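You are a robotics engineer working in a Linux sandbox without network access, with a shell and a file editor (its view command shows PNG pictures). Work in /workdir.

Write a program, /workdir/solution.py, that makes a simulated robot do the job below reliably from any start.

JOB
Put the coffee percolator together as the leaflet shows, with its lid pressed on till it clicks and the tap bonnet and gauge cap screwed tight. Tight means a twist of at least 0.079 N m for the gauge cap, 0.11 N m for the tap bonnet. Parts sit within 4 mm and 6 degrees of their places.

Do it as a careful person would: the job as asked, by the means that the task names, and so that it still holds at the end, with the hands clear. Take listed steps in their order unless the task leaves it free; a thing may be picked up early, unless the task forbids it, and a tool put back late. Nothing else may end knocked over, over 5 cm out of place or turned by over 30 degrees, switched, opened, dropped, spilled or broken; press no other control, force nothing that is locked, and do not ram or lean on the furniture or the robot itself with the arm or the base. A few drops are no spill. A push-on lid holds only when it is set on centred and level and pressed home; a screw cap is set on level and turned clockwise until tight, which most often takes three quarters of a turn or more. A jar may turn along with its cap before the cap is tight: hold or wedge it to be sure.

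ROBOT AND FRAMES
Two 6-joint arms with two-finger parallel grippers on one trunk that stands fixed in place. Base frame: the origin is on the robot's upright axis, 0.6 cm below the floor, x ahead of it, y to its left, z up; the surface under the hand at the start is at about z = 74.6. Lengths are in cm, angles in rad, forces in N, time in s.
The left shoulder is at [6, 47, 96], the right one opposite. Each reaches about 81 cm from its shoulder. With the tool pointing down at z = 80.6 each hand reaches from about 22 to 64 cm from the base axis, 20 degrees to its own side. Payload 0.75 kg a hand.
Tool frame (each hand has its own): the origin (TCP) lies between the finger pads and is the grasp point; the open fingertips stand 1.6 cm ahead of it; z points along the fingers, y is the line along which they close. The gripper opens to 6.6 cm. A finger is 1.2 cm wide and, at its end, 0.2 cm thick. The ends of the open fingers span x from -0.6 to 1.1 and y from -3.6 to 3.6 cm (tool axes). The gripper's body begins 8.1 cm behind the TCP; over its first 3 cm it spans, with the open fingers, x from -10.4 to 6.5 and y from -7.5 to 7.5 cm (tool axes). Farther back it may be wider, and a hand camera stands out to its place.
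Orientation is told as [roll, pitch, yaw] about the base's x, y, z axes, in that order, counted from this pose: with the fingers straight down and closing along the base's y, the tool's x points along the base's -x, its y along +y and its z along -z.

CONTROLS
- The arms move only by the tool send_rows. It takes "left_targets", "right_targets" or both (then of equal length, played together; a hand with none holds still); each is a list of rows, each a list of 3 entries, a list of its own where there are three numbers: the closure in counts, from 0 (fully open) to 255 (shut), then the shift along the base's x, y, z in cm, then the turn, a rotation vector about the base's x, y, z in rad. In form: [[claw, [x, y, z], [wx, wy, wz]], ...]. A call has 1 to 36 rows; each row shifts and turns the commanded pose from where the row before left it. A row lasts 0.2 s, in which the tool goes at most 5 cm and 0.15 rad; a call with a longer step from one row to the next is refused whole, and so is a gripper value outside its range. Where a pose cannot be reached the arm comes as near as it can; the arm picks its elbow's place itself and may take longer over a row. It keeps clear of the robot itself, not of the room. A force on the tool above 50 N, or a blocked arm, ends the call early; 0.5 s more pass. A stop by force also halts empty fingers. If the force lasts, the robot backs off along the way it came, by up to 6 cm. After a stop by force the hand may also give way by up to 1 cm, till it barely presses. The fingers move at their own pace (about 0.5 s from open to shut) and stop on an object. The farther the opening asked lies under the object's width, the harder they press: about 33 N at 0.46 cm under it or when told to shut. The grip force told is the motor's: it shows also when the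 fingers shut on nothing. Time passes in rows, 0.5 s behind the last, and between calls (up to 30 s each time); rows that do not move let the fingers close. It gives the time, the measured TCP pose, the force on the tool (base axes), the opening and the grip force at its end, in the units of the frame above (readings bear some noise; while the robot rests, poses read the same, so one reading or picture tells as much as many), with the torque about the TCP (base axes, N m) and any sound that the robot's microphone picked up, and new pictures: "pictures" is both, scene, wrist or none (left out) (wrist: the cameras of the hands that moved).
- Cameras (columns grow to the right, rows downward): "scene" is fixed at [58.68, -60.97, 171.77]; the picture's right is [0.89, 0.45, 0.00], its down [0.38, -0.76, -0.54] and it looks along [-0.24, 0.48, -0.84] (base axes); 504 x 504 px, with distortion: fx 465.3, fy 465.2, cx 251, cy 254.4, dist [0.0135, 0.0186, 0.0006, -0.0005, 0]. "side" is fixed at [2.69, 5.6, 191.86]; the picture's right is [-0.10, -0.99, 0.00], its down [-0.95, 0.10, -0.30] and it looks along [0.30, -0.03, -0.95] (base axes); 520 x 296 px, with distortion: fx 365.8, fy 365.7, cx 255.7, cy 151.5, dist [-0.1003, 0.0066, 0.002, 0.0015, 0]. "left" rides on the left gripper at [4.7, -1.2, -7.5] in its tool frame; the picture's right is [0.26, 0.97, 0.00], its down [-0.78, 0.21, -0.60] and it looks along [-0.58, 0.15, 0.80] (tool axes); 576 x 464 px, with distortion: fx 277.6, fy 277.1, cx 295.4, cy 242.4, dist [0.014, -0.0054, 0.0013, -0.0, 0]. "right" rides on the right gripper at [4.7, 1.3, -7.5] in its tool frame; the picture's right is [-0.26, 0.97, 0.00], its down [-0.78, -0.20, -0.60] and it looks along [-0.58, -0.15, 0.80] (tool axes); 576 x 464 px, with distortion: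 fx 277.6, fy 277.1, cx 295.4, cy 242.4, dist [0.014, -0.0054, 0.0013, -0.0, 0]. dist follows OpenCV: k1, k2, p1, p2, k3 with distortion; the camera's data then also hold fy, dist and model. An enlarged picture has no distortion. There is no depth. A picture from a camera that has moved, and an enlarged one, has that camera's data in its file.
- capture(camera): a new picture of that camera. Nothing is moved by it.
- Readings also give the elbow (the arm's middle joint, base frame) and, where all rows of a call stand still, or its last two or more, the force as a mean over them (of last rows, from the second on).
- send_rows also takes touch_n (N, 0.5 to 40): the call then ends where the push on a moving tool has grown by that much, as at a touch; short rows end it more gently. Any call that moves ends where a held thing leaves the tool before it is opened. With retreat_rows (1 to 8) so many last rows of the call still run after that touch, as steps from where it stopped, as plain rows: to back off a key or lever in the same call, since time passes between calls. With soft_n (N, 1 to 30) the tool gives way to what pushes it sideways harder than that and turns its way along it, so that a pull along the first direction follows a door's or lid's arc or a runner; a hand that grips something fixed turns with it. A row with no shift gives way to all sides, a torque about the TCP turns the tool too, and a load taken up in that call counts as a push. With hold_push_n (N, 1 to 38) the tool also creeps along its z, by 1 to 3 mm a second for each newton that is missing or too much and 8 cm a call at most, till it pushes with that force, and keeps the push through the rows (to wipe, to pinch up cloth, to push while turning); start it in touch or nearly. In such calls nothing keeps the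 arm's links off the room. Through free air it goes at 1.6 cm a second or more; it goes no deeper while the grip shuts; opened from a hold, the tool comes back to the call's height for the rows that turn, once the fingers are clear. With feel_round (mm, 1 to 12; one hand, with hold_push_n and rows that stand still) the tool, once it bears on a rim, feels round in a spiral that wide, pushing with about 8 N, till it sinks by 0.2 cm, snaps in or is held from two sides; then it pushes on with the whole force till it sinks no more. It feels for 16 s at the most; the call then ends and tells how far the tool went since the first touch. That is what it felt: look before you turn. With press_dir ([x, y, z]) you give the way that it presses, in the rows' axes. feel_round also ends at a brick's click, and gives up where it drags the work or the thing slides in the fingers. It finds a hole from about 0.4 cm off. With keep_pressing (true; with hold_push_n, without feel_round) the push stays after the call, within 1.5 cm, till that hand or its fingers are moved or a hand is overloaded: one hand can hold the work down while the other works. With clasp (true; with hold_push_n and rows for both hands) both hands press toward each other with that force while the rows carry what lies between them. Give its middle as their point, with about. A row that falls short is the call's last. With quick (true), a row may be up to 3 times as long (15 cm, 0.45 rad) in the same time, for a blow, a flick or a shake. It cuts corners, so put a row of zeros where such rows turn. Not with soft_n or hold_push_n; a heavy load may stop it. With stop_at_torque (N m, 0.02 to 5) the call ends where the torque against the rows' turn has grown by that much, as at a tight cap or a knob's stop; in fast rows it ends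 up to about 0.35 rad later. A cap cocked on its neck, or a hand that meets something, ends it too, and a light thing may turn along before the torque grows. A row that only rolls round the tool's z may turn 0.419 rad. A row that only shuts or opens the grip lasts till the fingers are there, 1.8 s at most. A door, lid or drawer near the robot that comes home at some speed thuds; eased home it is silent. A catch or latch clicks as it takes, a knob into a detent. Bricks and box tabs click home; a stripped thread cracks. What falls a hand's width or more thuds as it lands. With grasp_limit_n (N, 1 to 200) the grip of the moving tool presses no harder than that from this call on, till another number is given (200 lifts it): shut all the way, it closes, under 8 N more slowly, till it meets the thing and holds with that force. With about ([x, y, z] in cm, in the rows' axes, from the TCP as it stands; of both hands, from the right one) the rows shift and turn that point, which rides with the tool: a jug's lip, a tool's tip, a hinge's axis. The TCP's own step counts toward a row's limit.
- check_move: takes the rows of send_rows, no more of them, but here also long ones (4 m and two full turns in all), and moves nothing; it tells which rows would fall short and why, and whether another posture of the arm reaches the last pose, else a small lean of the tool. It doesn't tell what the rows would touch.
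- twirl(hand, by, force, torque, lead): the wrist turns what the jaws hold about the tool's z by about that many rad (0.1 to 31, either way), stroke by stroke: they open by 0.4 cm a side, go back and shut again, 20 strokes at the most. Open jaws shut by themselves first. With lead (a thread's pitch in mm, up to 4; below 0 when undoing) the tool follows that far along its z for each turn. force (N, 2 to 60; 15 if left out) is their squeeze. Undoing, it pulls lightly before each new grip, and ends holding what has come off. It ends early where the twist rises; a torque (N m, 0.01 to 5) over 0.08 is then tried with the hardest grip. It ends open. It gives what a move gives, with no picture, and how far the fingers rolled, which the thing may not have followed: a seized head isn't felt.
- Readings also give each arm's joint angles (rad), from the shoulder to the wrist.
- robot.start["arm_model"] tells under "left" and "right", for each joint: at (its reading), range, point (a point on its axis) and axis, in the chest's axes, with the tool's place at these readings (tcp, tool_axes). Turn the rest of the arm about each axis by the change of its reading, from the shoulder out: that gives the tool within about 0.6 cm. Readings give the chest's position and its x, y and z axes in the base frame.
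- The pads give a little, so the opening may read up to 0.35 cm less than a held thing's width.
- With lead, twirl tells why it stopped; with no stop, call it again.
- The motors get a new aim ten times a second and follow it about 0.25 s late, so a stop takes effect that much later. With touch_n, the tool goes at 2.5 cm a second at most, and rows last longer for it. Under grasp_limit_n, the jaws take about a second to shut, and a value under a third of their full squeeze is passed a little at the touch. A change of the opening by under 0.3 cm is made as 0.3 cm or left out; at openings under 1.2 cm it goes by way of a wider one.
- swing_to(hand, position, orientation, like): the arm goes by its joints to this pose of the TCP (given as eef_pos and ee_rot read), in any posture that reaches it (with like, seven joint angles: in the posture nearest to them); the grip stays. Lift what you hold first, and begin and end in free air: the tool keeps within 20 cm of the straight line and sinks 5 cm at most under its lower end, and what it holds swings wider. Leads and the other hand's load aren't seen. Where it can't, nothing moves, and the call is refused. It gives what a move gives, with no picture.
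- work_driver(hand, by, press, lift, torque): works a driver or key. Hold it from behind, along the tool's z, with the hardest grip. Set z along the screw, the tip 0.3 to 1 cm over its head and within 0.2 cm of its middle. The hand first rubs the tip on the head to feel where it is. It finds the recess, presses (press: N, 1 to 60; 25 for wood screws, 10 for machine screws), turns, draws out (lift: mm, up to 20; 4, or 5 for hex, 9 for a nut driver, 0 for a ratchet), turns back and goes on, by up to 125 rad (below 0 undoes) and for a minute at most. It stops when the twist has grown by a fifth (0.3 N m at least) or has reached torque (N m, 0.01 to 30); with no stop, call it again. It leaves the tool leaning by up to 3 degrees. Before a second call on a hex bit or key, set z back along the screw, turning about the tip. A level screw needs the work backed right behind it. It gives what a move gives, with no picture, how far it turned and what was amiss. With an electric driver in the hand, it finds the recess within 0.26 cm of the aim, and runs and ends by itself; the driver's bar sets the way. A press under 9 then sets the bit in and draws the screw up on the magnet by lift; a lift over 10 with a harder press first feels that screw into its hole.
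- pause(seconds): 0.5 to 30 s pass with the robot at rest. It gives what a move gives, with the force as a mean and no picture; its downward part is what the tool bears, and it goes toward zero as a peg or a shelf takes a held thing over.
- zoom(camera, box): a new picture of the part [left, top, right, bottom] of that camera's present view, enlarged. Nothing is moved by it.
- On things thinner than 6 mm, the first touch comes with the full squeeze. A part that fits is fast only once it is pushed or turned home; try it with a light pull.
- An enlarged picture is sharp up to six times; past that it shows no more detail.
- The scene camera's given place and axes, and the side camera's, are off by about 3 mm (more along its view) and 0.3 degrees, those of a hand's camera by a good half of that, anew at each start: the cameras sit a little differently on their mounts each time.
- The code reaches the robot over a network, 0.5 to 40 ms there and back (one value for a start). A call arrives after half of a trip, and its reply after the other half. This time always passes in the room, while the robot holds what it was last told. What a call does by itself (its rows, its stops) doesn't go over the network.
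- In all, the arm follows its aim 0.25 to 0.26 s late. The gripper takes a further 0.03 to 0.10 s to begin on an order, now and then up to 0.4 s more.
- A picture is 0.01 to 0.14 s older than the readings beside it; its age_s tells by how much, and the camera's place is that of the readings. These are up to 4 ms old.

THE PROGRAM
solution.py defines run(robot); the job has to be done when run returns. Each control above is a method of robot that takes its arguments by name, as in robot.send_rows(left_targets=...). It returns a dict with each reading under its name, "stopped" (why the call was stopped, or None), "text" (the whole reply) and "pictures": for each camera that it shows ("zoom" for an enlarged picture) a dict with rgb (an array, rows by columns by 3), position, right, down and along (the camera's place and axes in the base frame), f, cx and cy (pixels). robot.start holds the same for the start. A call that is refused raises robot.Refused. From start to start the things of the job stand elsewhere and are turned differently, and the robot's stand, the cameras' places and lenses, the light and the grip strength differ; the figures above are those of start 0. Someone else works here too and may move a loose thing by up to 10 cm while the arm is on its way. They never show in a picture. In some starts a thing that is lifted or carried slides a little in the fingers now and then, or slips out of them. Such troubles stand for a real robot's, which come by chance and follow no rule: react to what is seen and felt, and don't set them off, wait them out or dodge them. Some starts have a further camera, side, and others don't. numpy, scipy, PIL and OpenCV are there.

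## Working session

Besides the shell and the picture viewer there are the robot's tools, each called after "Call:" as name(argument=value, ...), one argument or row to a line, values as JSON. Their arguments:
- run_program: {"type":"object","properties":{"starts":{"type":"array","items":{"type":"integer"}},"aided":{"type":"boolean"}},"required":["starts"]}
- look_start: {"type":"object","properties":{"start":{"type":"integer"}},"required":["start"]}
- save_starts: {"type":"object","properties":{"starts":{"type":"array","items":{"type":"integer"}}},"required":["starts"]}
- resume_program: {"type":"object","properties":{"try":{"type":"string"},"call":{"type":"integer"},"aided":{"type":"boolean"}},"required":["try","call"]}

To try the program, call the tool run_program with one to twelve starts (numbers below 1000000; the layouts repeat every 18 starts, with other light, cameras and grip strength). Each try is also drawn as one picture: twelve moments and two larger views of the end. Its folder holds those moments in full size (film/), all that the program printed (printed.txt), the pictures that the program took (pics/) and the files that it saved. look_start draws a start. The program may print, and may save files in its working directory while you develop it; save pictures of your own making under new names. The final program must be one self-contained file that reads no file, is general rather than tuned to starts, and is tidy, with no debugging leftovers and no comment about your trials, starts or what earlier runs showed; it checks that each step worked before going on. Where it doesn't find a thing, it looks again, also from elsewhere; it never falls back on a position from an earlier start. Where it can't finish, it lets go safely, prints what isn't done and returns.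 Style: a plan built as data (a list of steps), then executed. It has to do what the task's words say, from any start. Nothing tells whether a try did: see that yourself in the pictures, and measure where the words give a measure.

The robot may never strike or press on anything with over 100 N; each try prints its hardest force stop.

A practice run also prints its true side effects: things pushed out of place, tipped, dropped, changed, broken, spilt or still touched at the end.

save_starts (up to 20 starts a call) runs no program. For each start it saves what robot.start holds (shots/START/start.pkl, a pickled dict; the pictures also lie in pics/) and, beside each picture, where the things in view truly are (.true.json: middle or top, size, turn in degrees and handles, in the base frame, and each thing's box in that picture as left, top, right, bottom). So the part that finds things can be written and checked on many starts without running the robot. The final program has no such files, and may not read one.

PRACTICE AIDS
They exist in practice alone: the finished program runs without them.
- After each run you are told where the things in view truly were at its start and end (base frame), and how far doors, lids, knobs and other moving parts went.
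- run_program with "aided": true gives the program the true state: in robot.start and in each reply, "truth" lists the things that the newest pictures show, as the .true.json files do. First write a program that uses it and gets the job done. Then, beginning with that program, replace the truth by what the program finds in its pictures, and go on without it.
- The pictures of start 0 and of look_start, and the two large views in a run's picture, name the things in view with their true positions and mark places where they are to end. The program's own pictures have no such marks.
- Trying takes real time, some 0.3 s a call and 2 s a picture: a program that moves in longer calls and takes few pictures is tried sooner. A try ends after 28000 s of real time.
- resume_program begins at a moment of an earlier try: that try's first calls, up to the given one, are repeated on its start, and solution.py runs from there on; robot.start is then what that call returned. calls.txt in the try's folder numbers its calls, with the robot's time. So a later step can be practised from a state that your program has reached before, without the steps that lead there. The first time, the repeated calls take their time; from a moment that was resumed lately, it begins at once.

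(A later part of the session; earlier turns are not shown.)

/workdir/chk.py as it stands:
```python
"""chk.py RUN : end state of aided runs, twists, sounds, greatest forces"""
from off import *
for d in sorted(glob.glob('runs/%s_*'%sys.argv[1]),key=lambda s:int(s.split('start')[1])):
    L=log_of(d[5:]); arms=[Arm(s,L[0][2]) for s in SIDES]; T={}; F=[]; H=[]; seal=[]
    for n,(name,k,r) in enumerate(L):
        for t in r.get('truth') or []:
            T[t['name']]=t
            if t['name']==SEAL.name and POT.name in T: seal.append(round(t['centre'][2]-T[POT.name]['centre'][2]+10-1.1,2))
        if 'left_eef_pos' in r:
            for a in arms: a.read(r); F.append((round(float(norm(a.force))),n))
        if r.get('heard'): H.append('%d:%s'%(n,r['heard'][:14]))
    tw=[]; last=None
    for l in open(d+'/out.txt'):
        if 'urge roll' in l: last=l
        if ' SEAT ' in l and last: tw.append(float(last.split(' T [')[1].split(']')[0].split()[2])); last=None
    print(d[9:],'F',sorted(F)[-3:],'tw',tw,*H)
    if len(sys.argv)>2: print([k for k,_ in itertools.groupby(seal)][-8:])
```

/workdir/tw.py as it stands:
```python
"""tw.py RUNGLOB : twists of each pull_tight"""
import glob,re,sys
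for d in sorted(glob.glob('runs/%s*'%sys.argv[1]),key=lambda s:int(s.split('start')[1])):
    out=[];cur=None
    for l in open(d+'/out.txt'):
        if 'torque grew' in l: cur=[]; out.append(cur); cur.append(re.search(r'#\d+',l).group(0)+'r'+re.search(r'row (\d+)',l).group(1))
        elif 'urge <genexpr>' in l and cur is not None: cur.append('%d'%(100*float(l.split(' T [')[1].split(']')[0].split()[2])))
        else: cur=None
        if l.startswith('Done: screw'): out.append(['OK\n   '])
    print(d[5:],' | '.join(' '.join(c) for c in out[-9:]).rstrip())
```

Call:
run_program(
  starts=[40,42,43,44,45,46,48,50,51,55],
  aided=true,
)

```text
start 40: the program ran to its end; ended at 1814 s after 873 calls; force stops 0; side effects: none; picture: runs/039_start40/film.png
truly, at the start (base frame, cm): percolator pot middle [58.2, 6.0, 84.2], turned 92.0 degrees; pump stem middle [34.4, 24.1, 81.0], turned 119.0 degrees; stem spring middle [40.3, 16.1, 75.3], turned 173.0 degrees; coffee basket middle [47.0, 27.5, 76.5], turned 178.0 degrees; water spreader middle [41.3, 47.8, 74.9], turned 99.0 degrees; gauge tube middle [51.0, -30.4, 79.9], turned -83.0 degrees; tap seal middle [39.6, 3.9, 75.3], turned -34.0 degrees; percolator lid middle [43.1, -17.4, 76.5], turned 98.0 degrees; gauge cap middle [50.7, -41.3, 75.3], turned 14.0 degrees; tap bonnet middle [39.8, -3.9, 76.0], turned 171.0 degrees
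truly, at the end (base frame, cm): percolator pot middle [38.1, 3.7, 84.2], turned -14.0 degrees; pump stem middle [39.4, 8.7, 87.0], turned 38.0 degrees; coffee basket middle [39.5, 8.7, 89.1], turned -155.0 degrees; water spreader middle [39.5, 8.7, 92.1], turned -143.0 degrees; gauge tube middle [36.3, -2.9, 87.4], turned -41.0 degrees; percolator lid middle [39.3, 8.7, 95.7], turned 49.0 degrees; gauge cap middle [36.4, -3.0, 91.9], turned 99.0 degrees; tap bonnet middle [35.0, -8.3, 84.9], turned 23.0 degrees

start 42: the program ran to its end; ended at 1357 s after 648 calls; force stops 0; side effects: none; picture: runs/039_start42/film.png
truly, at the start (base frame, cm): percolator pot middle [56.0, -11.4, 84.0], turned -84.0 degrees; pump stem middle [40.0, 7.7, 80.7], turned -63.0 degrees; stem spring middle [37.7, 15.4, 75.1], turned 114.0 degrees; coffee basket middle [51.6, 10.6, 76.2], turned -82.0 degrees; water spreader middle [47.7, 26.6, 74.7], turned -39.0 degrees; gauge tube middle [57.4, -54.2, 79.7], turned -68.0 degrees; tap seal middle [38.7, -21.8, 75.1], turned 93.0 degrees; percolator lid middle [52.1, -33.9, 76.3], turned 93.0 degrees; gauge cap middle [43.8, -51.6, 75.1], turned -32.0 degrees; tap bonnet middle [39.7, -29.0, 75.8], turned 97.0 degrees
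truly, at the end (base frame, cm): percolator pot middle [43.8, -9.1, 84.0], turned 6.0 degrees; pump stem middle [43.3, -4.0, 86.7], turned 12.0 degrees; stem spring middle [43.2, -3.9, 85.6], turned -151.0 degrees; coffee basket middle [43.2, -4.0, 88.9], turned -37.0 degrees; water spreader middle [43.2, -4.0, 91.9], turned -122.0 degrees; gauge tube middle [44.5, -15.9, 87.2], turned -107.0 degrees; tap seal middle [45.0, -21.3, 82.7], turned -10.0 degrees; percolator lid middle [43.2, -4.0, 95.5], turned 66.0 degrees; gauge cap middle [44.5, -15.9, 91.7], turned 82.0 degrees; tap bonnet middle [45.1, -21.4, 84.7], turned -173.0 degrees

start 43: the program ran to its end; ended at 1515 s after 733 calls; force stops 0; side effects: none; picture: runs/039_start43/film.png
truly, at the start (base frame, cm): percolator pot middle [47.2, -12.0, 83.0], turned -92.0 degrees; pump stem middle [28.5, 3.6, 79.8], turned 134.0 degrees; stem spring middle [45.3, 23.3, 74.1], turned 123.0 degrees; coffee basket middle [40.8, 6.7, 75.3], turned -88.0 degrees; water spreader middle [34.2, 19.8, 73.7], turned -9.0 degrees; gauge tube middle [33.7, -54.7, 78.7], turned -63.0 degrees; tap seal middle [28.8, -8.5, 74.1], turned -22.0 degrees; percolator lid middle [38.8, -36.3, 75.3], turned 90.0 degrees; gauge cap middle [25.9, -35.7, 74.1], turned 26.0 degrees; tap bonnet middle [26.9, -17.5, 74.8], turned 130.0 degrees; leaflet middle [57.8, 23.9, 86.3], turned -90.0 degrees
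truly, at the end (base frame, cm): percolator pot middle [44.4, -10.4, 83.0], turned -47.0 degrees; pump stem middle [48.2, -7.0, 85.8], turned 112.0 degrees; coffee basket middle [48.2, -6.9, 88.0], turned -137.0 degrees; water spreader middle [48.2, -6.9, 90.9], turned 110.0 degrees; gauge tube middle [39.4, -15.1, 86.2], turned -123.0 degrees; tap seal middle [35.3, -18.8, 81.8], turned -118.0 degrees; percolator lid middle [48.2, -6.9, 94.6], turned -138.0 degrees; gauge cap middle [39.4, -15.1, 90.8], turned -119.0 degrees; tap bonnet middle [35.4, -18.8, 83.8], turned -176.0 degrees; tube holder middle [33.6, -54.8, 74.5], turned -63.0 degrees; stand mixer middle [61.2, 73.1, 101.7], turned 90.0 degrees; stand mixer head middle [60.2, 73.1, 119.1], turned to -0.0 degrees (shut 0.0, open 50.0)
truly, parts that move: stand mixer head turns from 0 (shut) to 50 (open) degrees: -0 at the start, -0 to -0 on the way, -0 at the end

start 44: the program ran to its end; ended at 1551 s after 744 calls; force stops 0; side effects: none; picture: runs/039_start44/film.png
truly, at the start (base frame, cm): percolator pot middle [54.6, -4.8, 84.6], turned -91.0 degrees; pump stem middle [35.2, 14.4, 81.3], turned -39.0 degrees; stem spring middle [33.7, -6.0, 75.7], turned -68.0 degrees; coffee basket middle [47.0, 16.2, 76.8], turned -69.0 degrees; water spreader middle [38.5, 34.0, 75.3], turned -131.0 degrees; gauge tube middle [44.9, -46.3, 80.3], turned -73.0 degrees; tap seal middle [38.8, -42.7, 75.7], turned -91.0 degrees; percolator lid middle [45.0, -26.9, 76.9], turned 90.0 degrees; gauge cap middle [30.8, -24.9, 75.7], turned -88.0 degrees; tap bonnet middle [36.7, -53.6, 76.4], turned -19.0 degrees
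truly, at the end (base frame, cm): percolator pot middle [43.8, -7.5, 84.6], turned -31.0 degrees; pump stem middle [46.5, -3.1, 87.3], turned -40.0 degrees; coffee basket middle [46.5, -3.2, 89.5], turned -43.0 degrees; water spreader middle [46.5, -3.2, 92.4], turned 45.0 degrees; gauge tube middle [40.3, -13.4, 87.8], turned -93.0 degrees; percolator lid middle [46.4, -3.1, 96.1], turned -138.0 degrees; gauge cap middle [40.3, -13.4, 92.3], turned -75.0 degrees; tap bonnet middle [37.5, -18.1, 85.3], turned -18.0 degrees; tube holder middle [44.8, -46.3, 76.1], turned -73.0 degrees; stand mixer plug middle [37.9, 89.6, 99.6], turned 92.0 degrees
truly, parts that move: stand mixer head turns from 0 (shut) to 50 (open) degrees: -0 at the start, -0 to -0 on the way, -0 at the end

start 45: the program ran to its end; ended at 1422 s after 664 calls; force stops 0; side effects: none; picture: runs/039_start45/film.png
truly, at the start (base frame, cm): percolator pot middle [46.0, 1.8, 83.6], turned -86.0 degrees; pump stem middle [27.3, 8.5, 80.3], turned -105.0 degrees; stem spring middle [43.8, 44.3, 74.7], turned 4.0 degrees; coffee basket middle [35.4, 20.6, 75.8], turned -99.0 degrees; water spreader middle [33.0, 34.5, 74.3], turned -80.0 degrees; gauge tube middle [38.1, -37.7, 79.3], turned -88.0 degrees; tap seal middle [29.5, -16.0, 74.7], turned 55.0 degrees; percolator lid middle [41.3, -21.7, 75.9], turned 94.0 degrees; gauge cap middle [30.1, -29.2, 74.7], turned 172.0 degrees; tap bonnet middle [30.0, -37.0, 75.4], turned -75.0 degrees; leaflet middle [57.1, 40.2, 86.8], turned -86.0 degrees
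truly, at the end (base frame, cm): percolator pot middle [39.3, -2.1, 83.6], turned -62.0 degrees; pump stem middle [43.9, 0.3, 86.3], turned 174.0 degrees; stem spring middle [43.9, 0.3, 85.1], turned -123.0 degrees; coffee basket middle [43.9, 0.3, 88.5], turned -1.0 degrees; water spreader middle [43.9, 0.3, 91.4], turned 107.0 degrees; gauge tube middle [33.2, -5.3, 86.8], turned 56.0 degrees; tap seal middle [28.3, -7.9, 82.3], turned 110.0 degrees; percolator lid middle [43.8, 0.4, 95.1], turned -167.0 degrees; gauge cap middle [33.2, -5.3, 91.3], turned 121.0 degrees; tap bonnet middle [28.4, -7.9, 84.3], turned -151.0 degrees; tube holder middle [38.1, -37.7, 75.1], turned -88.0 degrees

start 46: the program ran to its end; ended at 2294 s after 951 calls; force stops 2, the hardest at 54 N; side effects: none; picture: runs/039_start46/film.png
truly, at the start (base frame, cm): percolator pot middle [55.9, -5.8, 83.7], turned -87.0 degrees; pump stem middle [33.6, 15.4, 80.5], turned 180.0 degrees; stem spring middle [31.7, 2.7, 74.8], turned 43.0 degrees; coffee basket middle [47.1, 12.9, 76.0], turned -91.0 degrees; water spreader middle [40.3, 32.8, 74.4], turned 131.0 degrees; gauge tube middle [49.8, -49.5, 79.4], turned -85.0 degrees; tap seal middle [34.7, -5.8, 74.8], turned 92.0 degrees; percolator lid middle [46.2, -30.1, 76.0], turned 92.0 degrees; gauge cap middle [39.5, -42.7, 74.8], turned -13.0 degrees; tap bonnet middle [32.6, -26.0, 75.5], turned -165.0 degrees; leaflet middle [64.0, 31.2, 87.0], turned -88.0 degrees
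truly, at the end (base frame, cm): percolator pot middle [44.7, -11.1, 83.7], turned -50.0 degrees; pump stem middle [48.6, -7.8, 86.5], turned 169.0 degrees; coffee basket middle [48.6, -7.7, 88.7], turned -9.0 degrees; water spreader middle [48.6, -7.7, 91.6], turned -13.0 degrees; gauge tube middle [39.4, -15.5, 86.9], turned 164.0 degrees; tap seal middle [35.3, -19.1, 82.5], turned 108.0 degrees; percolator lid middle [48.6, -7.8, 95.2], turned -125.0 degrees; gauge cap middle [39.4, -15.5, 91.4], turned 31.0 degrees; tap bonnet middle [35.2, -19.1, 84.4], turned 25.0 degrees; stand mixer plug middle [36.7, 87.1, 98.7], turned 92.0 degrees; tube holder middle [49.7, -49.5, 75.2], turned -85.0 degrees; stand mixer cord middle [41.8, 84.4, 92.5]
truly, parts that move: stand mixer head turns from 0 (shut) to 50 (open) degrees: -0 at the start, -0 to -0 on the way, -0 at the end; stand mixer beater turns from 0 (shut) to 180 (open) degrees: 0 at the start, 0 to 0 on the way, 0 at the end

start 48: the program ran to its end; ended at 1573 s after 748 calls; force stops 0; side effects: none; picture: runs/039_start48/film.png
truly, at the start (base frame, cm): percolator pot middle [55.6, 9.7, 84.2], turned -87.0 degrees; pump stem middle [36.6, 11.3, 81.0], turned -88.0 degrees; stem spring middle [38.2, 36.2, 75.3], turned -86.0 degrees; coffee basket middle [47.3, 30.1, 76.5], turned -83.0 degrees; water spreader middle [39.7, 53.5, 74.9], turned -6.0 degrees; gauge tube middle [56.2, -27.9, 79.9], turned -104.0 degrees; tap seal middle [39.1, -14.9, 75.3], turned -144.0 degrees; percolator lid middle [51.2, -14.0, 76.5], turned 97.0 degrees; gauge cap middle [49.5, -26.9, 75.3], turned 75.0 degrees; tap bonnet middle [39.5, -20.8, 76.0], turned 106.0 degrees;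 leaflet middle [64.3, 46.8, 87.5], turned -82.0 degrees; tube holder middle [56.2, -27.9, 75.7], turned -104.0 degrees
truly, at the end (base frame, cm): percolator pot middle [38.5, -5.2, 84.2], turned -43.0 degrees; pump stem middle [42.0, -1.4, 87.0], turned -159.0 degrees; coffee basket middle [42.1, -1.4, 89.2], turned 152.0 degrees; water spreader middle [42.0, -1.3, 92.1], turned 70.0 degrees; gauge tube middle [33.9, -10.2, 87.4], turned 52.0 degrees; tap seal middle [30.1, -14.2, 83.0], turned 47.0 degrees; percolator lid middle [42.0, -1.4, 95.7], turned 92.0 degrees; gauge cap middle [33.8, -10.2, 91.9], turned -89.0 degrees; tap bonnet middle [30.1, -14.3, 84.9], turned 17.0 degrees

start 50: the program ran to its end; ended at 1499 s after 685 calls; force stops 0; side effects: none; picture: runs/039_start50/film.png
truly, at the start (base frame, cm): percolator pot middle [49.7, 3.1, 84.2], turned -94.0 degrees; pump stem middle [31.9, 33.3, 80.9], turned 174.0 degrees; stem spring middle [27.9, 25.0, 75.3], turned 122.0 degrees; coffee basket middle [40.5, 23.3, 76.4], turned -77.0 degrees; water spreader middle [44.1, 39.6, 74.9], turned 128.0 degrees; gauge tube middle [43.0, -33.6, 79.9], turned -93.0 degrees; tap seal middle [33.8, -39.5, 75.3], turned 13.0 degrees; percolator lid middle [44.8, -20.6, 76.5], turned 94.0 degrees; gauge cap middle [32.2, -19.4, 75.3], turned 3.0 degrees; tap bonnet middle [47.0, -44.9, 76.0], turned -19.0 degrees; tube holder middle [43.0, -33.6, 75.7], turned -93.0 degrees; leaflet middle [66.1, -31.8, 87.5], turned 93.0 degrees; leaflet middle [62.6, 42.1, 87.5], turned -87.0 degrees
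truly, at the end (base frame, cm): percolator pot middle [42.0, -4.7, 84.2], turned -33.0 degrees; pump stem middle [44.9, -0.4, 86.9], turned -39.0 degrees; coffee basket middle [44.9, -0.4, 89.1], turned 80.0 degrees; water spreader middle [44.9, -0.4, 92.1], turned -150.0 degrees; gauge tube middle [38.2, -10.3, 87.4], turned -138.0 degrees; percolator lid middle [44.9, -0.4, 95.7], turned 42.0 degrees; gauge cap middle [38.2, -10.4, 91.9], turned 102.0 degrees; tap bonnet middle [35.2, -15.0, 84.9], turned 26.0 degrees; tube holder middle [43.0, -33.6, 75.7], turned -93.0 degrees
truly, parts that move: stand mixer head turns from 0 (shut) to 50 (open) degrees: -0 at the start, -0 to -0 on the way, -0 at the end

start 51: the program ran to its end; ended at 1442 s after 703 calls; force stops 0; side effects: none; picture: runs/039_start51/film.png
truly, at the start (base frame, cm): percolator pot middle [56.2, 8.7, 84.5], turned -92.0 degrees; pump stem middle [34.1, 7.8, 81.3], turned 175.0 degrees; stem spring middle [32.3, 19.4, 75.6], turned 14.0 degrees; coffee basket middle [47.2, 28.7, 76.8], turned -85.0 degrees; water spreader middle [41.9, 44.5, 75.2], turned 26.0 degrees; gauge tube middle [49.4, -31.4, 80.2], turned -102.0 degrees; tap seal middle [33.0, -18.3, 75.6], turned -134.0 degrees; percolator lid middle [44.5, -17.3, 76.8], turned 95.0 degrees; gauge cap middle [42.7, -34.5, 75.6], turned 144.0 degrees; tap bonnet middle [49.7, -40.3, 76.3], turned 171.0 degrees; tube holder middle [49.4, -31.4, 76.0], turned -102.0 degrees; leaflet middle [64.1, 47.2, 87.8], turned -85.0 degrees; leaflet middle [69.7, -26.6, 87.8], turned 95.0 degrees
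truly, at the end (base frame, cm): percolator pot middle [38.2, -4.5, 84.5], turned -51.0 degrees; pump stem middle [42.3, -1.2, 87.3], turned 87.0 degrees; coffee basket middle [42.2, -1.1, 89.5], turned 112.0 degrees; water spreader middle [42.3, -1.2, 92.4], turned -132.0 degrees; gauge tube middle [32.8, -8.8, 87.7], turned 151.0 degrees; percolator lid middle [42.2, -1.2, 96.1], turned 41.0 degrees; gauge cap middle [32.9, -8.8, 92.3], turned -32.0 degrees; tap bonnet middle [28.6, -12.2, 85.3], turned -179.0 degrees

start 55: the program ran to its end; ended at 1779 s after 834 calls; force stops 0; side effects: none; picture: runs/039_start55/film.png
truly, at the start (base frame, cm): percolator pot middle [53.0, -0.1, 83.5], turned -98.0 degrees; pump stem middle [30.9, 33.9, 80.3], turned 62.0 degrees; stem spring middle [50.2, 33.0, 74.6], turned 103.0 degrees; coffee basket middle [41.7, 22.1, 75.8], turned -99.0 degrees; water spreader middle [39.6, 45.8, 74.2], turned -153.0 degrees; gauge tube middle [49.3, -40.3, 79.2], turned -97.0 degrees; tap seal middle [34.0, -40.5, 74.6], turned -123.0 degrees; percolator lid middle [39.8, -24.3, 75.8], turned 89.0 degrees; gauge cap middle [43.9, -49.5, 74.6], turned 82.0 degrees; tap bonnet middle [40.1, -41.2, 75.3], turned -23.0 degrees
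truly, at the end (base frame, cm): percolator pot middle [45.4, -6.2, 83.5], turned -12.0 degrees; stem spring middle [46.6, -1.2, 85.1], turned 115.0 degrees; coffee basket middle [46.6, -1.2, 88.5], turned 161.0 degrees; water spreader middle [46.6, -1.2, 91.4], turned -85.0 degrees; gauge tube middle [44.0, -12.9, 86.7], turned 16.0 degrees; tap seal middle [42.8, -18.2, 82.3], turned 179.0 degrees; percolator lid middle [46.5, -1.1, 95.0], turned -178.0 degrees; gauge cap middle [43.9, -12.9, 91.2], turned 9.0 degrees; tap bonnet middle [42.8, -18.2, 84.2], turned -10.0 degrees; tube holder middle [49.5, -40.4, 75.0], turned -97.0 degrees
truly, parts that move: stand mixer head turns from 0 (shut) to 50 (open) degrees: -0 at the start, -0 to -0 on the way, -0 at the end
```

```bash
cd /workdir; grep -H SLIPS runs/039_*/out.txt | sed 's/runs.039_//; s/.out.txt//' | tr '\n' ' '; python3 chk.py 039; python3 tw.py 039 | tr -d '\n' | sed 's/039_/\n/g' | cut -c1-330; echo; grep -H -E "Trouble|leant|FAILED|crack|thud" runs/039_*/out.txt runs/039_*/printed.txt | sed 's/runs.039_//; s/.out.txt.Trouble while trying to//' | cut -c1-220
```

```text
start40:SLIPS True start42:SLIPS True start43:SLIPS True start44:SLIPS False start45:SLIPS True start46:SLIPS False start48:SLIPS False start50:SLIPS False start51:SLIPS False start55:SLIPS True start40 F [(20, 688), (20, 689), (21, 690)] tw [] 361:snap
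start42 F [(11, 383), (14, 297), (14, 382)] tw [] 297:snap
start43 F [(23, 77), (28, 254), (30, 256)] tw [] 349:snap
start44 F [(15, 168), (18, 357), (22, 358)] tw [] 358:snap
start45 F [(12, 600), (14, 264), (16, 374)] tw [] 264:snap
start46 F [(27, 305), (33, 241), (33, 338)] tw [] 451:snap
start48 F [(17, 327), (27, 92), (27, 93)] tw [] 327:snap
start50 F [(13, 412), (14, 353), (19, 442)] tw [] 353:snap
start51 F [(13, 423), (13, 654), (17, 318)] tw [] 318:snap
start55 F [(18, 59), (18, 500), (18, 523)] tw [] 370:snap

start40 #522r16 -4 5 9 14 15 9 13 17 9 14 13 16 18 14 13 12 16 20 19 17 16 11 19 17 14 | #607r7 -6 1 3 5 9 6 10 3 8 | #648r14 -15 11 12 13 15 15 18 18 21 18 19 13 11 39 | OK    | #852r19 -11 28 | OK
start42 #477r14 -8 43 | OK    | #628r26 -12 38 | OK
start43 #534r16 -12 22 48 | OK    | #709r14 -11 10 19 55 | OK
start44 #555r20 -4 28 31 54 | OK    | #729r14 -7 43 | OK
start45 #472r15 -3 31 46 | OK    | #641r13 -8 13 41 | OK
start46 #768r12 -15 14 18 16 18 18 16 34 | OK    | #876r7 -4 0 2 | #933r13 -13 10 26 | OK
start48 #495r27 -10 4 8 5 3 5 5 4 6 | #515r3 -10 6 4 6 6 5 8 4 8 | #542r9 -12 4 2 2 2 5 7 6 5 | #560r10 -5 4 5 3 10 9 7 7 | #568r4 -11 17 16 13 19 26 32 | OK    | #729r15 -11 12 14 23 28 | OK
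start50 #527r12 -20 10 10 13 12 15 16 17 10 24 45 | OK    | #669r13 -11 28 | OK
start51 #512r18 -17 13 17 16 20 20 16 34 | OK    | #688r13 -17 31 | OK
start55 #639r17 -15 15 20 20 18 20 19 17 36 | OK    | #812r13 -14 12 46 | OK

start40 screw the tap bonnet tight: the pot turns along before the tap bonnet is surely tight
start45 screw the tap bonnet tight: the tap bonnet is no longer where it was seen
start46 lay the spreader on the basket: stopped in row 7 (right hand): the force on the tool passed its limit at 52 N (the readings are from after the stop); the commanded pose is now the measured one
start46 lay the spreader on the basket: stopped in row 12 (right hand): the force on the tool passed its limit at 54 N (the readings are from after the stop); the commanded pose is now the measured one
start46 lay the spreader on the basket: stopped in row 9 (right hand): the arm was blocked; the commanded pose is now the measured one
start46 screw the tap bonnet tight: the tap bonnet is no longer where it was seen
start46 screw the tap bonnet tight: the tap bonnet can't be put down the way it sits in the fingers
start46 screw the tap bonnet tight: row 1 steps farther than a row can; nothing moved
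start48 slide the spring onto the stem: something holds the left hand 1.4 cm off its goal
start50 stand the pump stem in the well: stopped in row 18 (left hand): the held thing left the tool; the commanded pose is now the measured one
start50 lay the spreader on the basket: the water spreader is no longer where it was seen
start55 stand the pump stem in the well: stopped in row 8 (right hand): the held thing left the tool; the commanded pose is now the measured one
```

```bash
cd /workdir && ./o 039_start46 205 375 'FIND\|fit locate\|fit check_pot' | awk '!s[$0]++' | cut -c1-150 | head -110
```

```text
 #205 urge sink F [2.99 3. 0.08] [-0.06 0.01 19.77] lag [0.09 -0.25 0.31]
 #206 urge sink F [3.3 2.76 -0.1 ] [-0.08 -0.01 19.6 ] lag [0.06 -0.25 0.18]
 #207 urge sink F [3.09 2.71 -0.09] [-0.14 -0.02 19.37] lag [0. -0.27 0.1 ]
 #208 urge sink F [1.47 1.58 -0.34] [-0.05 -0.07 19.27] lag [0.04 -0.29 -0.12]
 #209 urge sink F [2.9 2.81 -0.09] [0.05 -0.06 18.88] lag [0.1 -0.25 0.04]
 #210 urge sink F [2.84 2.54 0.01] [0.03 -0.05 18.7 ] lag [0.11 -0.24 -0.07]
 #211 urge sink F [1.87 1.81 0.03] [-0.07 -0.09 18.74] lag [0.08 -0.3 -0.3 ]
 #211 SUNK coffee basket to 18.69 aim 18.60 off [0.01 0.06]
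 #212 urge sink F [1.68 2.12 0.14] [-0.05 -0.1 17.98] lag [0.09 -0.34 -0.46]
 #213 urge sink F [1.81 2.29 0.05] [0.05 -0.06 17.06] lag [0.16 -0.29 -0.45]
 #214 urge sink F [1.62 1.29 0.07] [-0.03 -0.06 16.51] lag [0.14 -0.31 -0.78]
 #215 urge sink F [0.28 0.2 0.32] [-0.05 -0.04 15.94] lag [0.13 -0.3 -1.1 ]
 #216 urge stir F [0.41 0.5 0.34] [-0.1 -0.01 15.8 ] lag [0.08 -0.31 -0.96]
 #217 urge sink F [0.89 0.6 0.47] [-0.1 -0.04 15.32] lag [0.08 -0.31 -1.2 ]
 #218 urge stir F [-0.12 0.01 0.12] [-0.05 -0.08 15.17] lag [0.11 -0.34 -1.05]
 #218 SUNK coffee basket to 15.12 aim 12.60 off [0. 0.04]
 #220 glide let_go miss [0.05 0.05 0.33] turn [0.36 -0.45 0.11] F [0.49 0.34 -1.39] 
 #227 fit find_on_seat coffee basket share 0.64 n 906 d [0.07 -0.01 -0.04] turn [0.09 0.16 -0. ]
 #227 fit find_on_seat coffee basket share 0.64 n 906 d [0.07 -0.01 -0.04] turn [0.09 0.16 0. ]
 #227 fit find_on_seat coffee basket share 0.64 n 906 d [0.07 -0.01 -1.04] turn [0.09 0.16 -0. ]
 #227 fit find_on_seat coffee basket share 0.64 n 906 d [0.07 -0.01 -1.04] turn [0.09 0.17 -0. ]
 #227 SEAT coffee basket [0.07 -0.01 -0.04] 0.2 true (array([-0.15, 0.05, 12.75]), 0)
Done: slide the basket onto the stem.
== #227 step 4 lay the spreader on the basket cpu 94 mem 326 18:20
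 #230 fit take_hold pot share 0.37 n 634 d [-0.05 0.05 0.09] turn [0. 0. 0.16]
 #231 settle tol 0.350 in 1: [-0.08 -0.23 0.03]
 #232 fit take_hold pot share 0.39 n 1076 d [-0.05 0.05 0.11] turn [0. 0. 0.19]
 #238 settle tol 0.100 in 6: [-0.05 -0.08 -0.16]
 #239 fit take_hold pot share 0.39 n 1469 d [-0.05 0.05 0.11] turn [0. 0. 0.17]
 #240 hold right pot pitch 8 opening 2.99 q [0.85 0.43 1.85 -0.07 0.75 0.37]
 #242 send_rows stopped in row 7 (right hand): the force on the tool passed its limit at 52 N (the readings are from after the stop); the commanded po
Trouble while trying to lay the spreader on the basket: stopped in row 7 (right hand): the force on the tool passed its limit at 52 N (the readings ar
 #242 state trouble
 #263 state surveyed
 #265 fit take_hold pot share 0.39 n 604 d [-0.02 -0.01 0. ] turn [0. 0. 0.03]
 #266 settle tol 0.350 in 1: [0.06 0. 0.07]
 #267 fit take_hold pot share 0.39 n 1047 d [-0. -0.02 0. ] turn [0. 0. 0.03]
 #269 settle tol 0.100 in 2: [-0.04 0.01 -0.09]
 #270 fit take_hold pot share 0.39 n 1440 d [0. -0.01 0.01] turn [0. 0. 0.03]
 #271 hold right pot pitch 8 opening 2.99 q [0.72 0.43 1.85 -0. 0.74 -0.02]
 #273 send_rows stopped in row 12 (right hand): the force on the tool passed its limit at 54 N (the readings are from after the stop); the commanded p
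Trouble while trying to lay the spreader on the basket: stopped in row 12 (right hand): the force on the tool passed its limit at 54 N (the readings a
 #273 state trouble
 #294 state surveyed
 #296 fit take_hold pot share 0.37 n 593 d [0. 0.02 0.02] turn [0. 0. 0.05]
 #297 settle tol 0.350 in 1: [-0.25 -0.22 -0.25]
 #298 fit take_hold pot share 0.37 n 1025 d [-0.01 0.03 0.01] turn [0. 0. 0.03]
 #302 settle tol 0.100 in 4: [0.09 -0.02 -0.17]
 #303 fit take_hold pot share 0.38 n 1416 d [-0.01 0.02 0.02] turn [0. 0. 0.01]
 #304 hold right pot pitch 8 opening 2.96 q [0.58 0.5 1.73 0.07 0.8 -0.45]
 #306 send_rows stopped in row 9 (right hand): the arm was blocked; the commanded pose is now the measured one
Trouble while trying to lay the spreader on the basket: stopped in row 9 (right hand): the arm was blocked; the commanded pose is now the measured one
 #306 state trouble
 #327 state surveyed
 #329 fit take_hold pot share 0.38 n 249 d [-0. 0.06 0.01] turn [0. 0. 0.13]
 #330 settle tol 0.350 in 1: [0.09 -0.06 0.12]
 #331 fit take_hold pot share 0.41 n 522 d [0.02 0.05 0.02] turn [0. 0. 0.05]
 #333 settle tol 0.100 in 2: [-0.07 -0.03 0.01]
 #334 fit take_hold pot share 0.42 n 773 d [0.02 0.05 0.02] turn [0. 0. 0.07]
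 #335 hold right pot pitch 15 opening 2.99 q [0.54 0.44 1.85 0.2 0.64 2.51]
 #340 glide let_go miss [0.15 0.31 -0.15] turn [0.04 0.14 0.22] F [0.48 0.41 -0.92] 
 #341 glide drag_pot miss [0.05 0.11 0.04] turn [0.35 0. 0.16] F [-0.08 0.08 -1.39] 
 #351 fit measure_seat pump stem share 0.69 n 120 d [-0.04 -0.19 -0.12]
 #354 fit take_hold water spreader share 0.59 n 154 d [0.09 0.07 -0.08]
 #355 settle tol 0.350 in 1: [-0.15 0.11 0.14]
 #356 fit take_hold water spreader share 0.52 n 296 d [0.08 0.08 -0.07]
 #364 settle tol 0.100 in 8: [0.14 0.24 0.13]
 #365 fit take_hold water spreader share 0.49 n 423 d [0.08 0.09 -0.07]
 #366 hold left water spreader pitch 45 opening 2.05 q [-0.69 0.83 1.57 0.56 1.37 -2.6 ]
 #367 glide pick_up miss [-0.33 -0.4 -1.06] turn [-1.4 -0. 0.33] F [2.19 -1.24 -1.99] in pot [-16.16 -34.76 2.94]
 #368 fit check_load water spreader share 0.79 n 103 d [0.06 0.19 -0.06] turn [0.74 0.35 0.29]
 #368 fit check_load water spreader share 0.81 n 102 d [0.06 0.2 -0.06] turn [0.79 0.35 0.29]
 #368 load at [0.48 -0.06 1.34] axis [-0.7 -0.01 -0.72]
 #373 fit measure_seat pump stem share 0.58 n 60 d [-0. -0.05 0. ]
```

```bash
cd /workdir && ls && wc -l parts/*.py && cat mk.py
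```

```text
chk.py
d
dry.py
e.py
ed.py
exp
mk.py
mont.py
o
off.py
parts
pics
plot.py
runs
s
shots
solution.py
src
start0
t1.py
t10.py
t11.py
t12.py
t13.py
t14.py
t15.py
t16.py
t2.py
t3.py
t4.py
t5.py
t6.py
t7.py
t8.py
t9.py
tab.py
tl.py
tw.py
v
   106 parts/a_geometry.py
   241 parts/b_arm.py
   160 parts/c_view.py
   208 parts/d_shapes.py
    93 parts/d_things.py
   137 parts/e_fitting.py
   146 parts/e_search.py
   271 parts/f_planning.py
   150 parts/g_shop.py
   636 parts/h_skills.py
    52 parts/i_plan.py
  2200 total
#!/usr/bin/env python3
"""mk.py [run call] [exp files] [K=V]"""
import sys,glob,base64
a=sys.argv[1:]; s=''.join(open(f).read() for f in sorted(glob.glob('parts/*.py')))
if a!=['final']:
    s+=open('exp/dev.py').read()+open('exp/trace.py').read()
    if a and '_start' in a[0]:
        s+='\nSTATE=%r\nBASE=%s\n'%(base64.b64encode(open(f'runs/{a[0]}/state_{a[1]}.pkl','rb').read()),a[1]); a=a[2:]
    for x in a: s+='\n'+(x if '=' in x else open('exp/%s.py'%x).read())+'\n'
open('solution.py','w').write(s); compile(s,'solution.py','exec')
```

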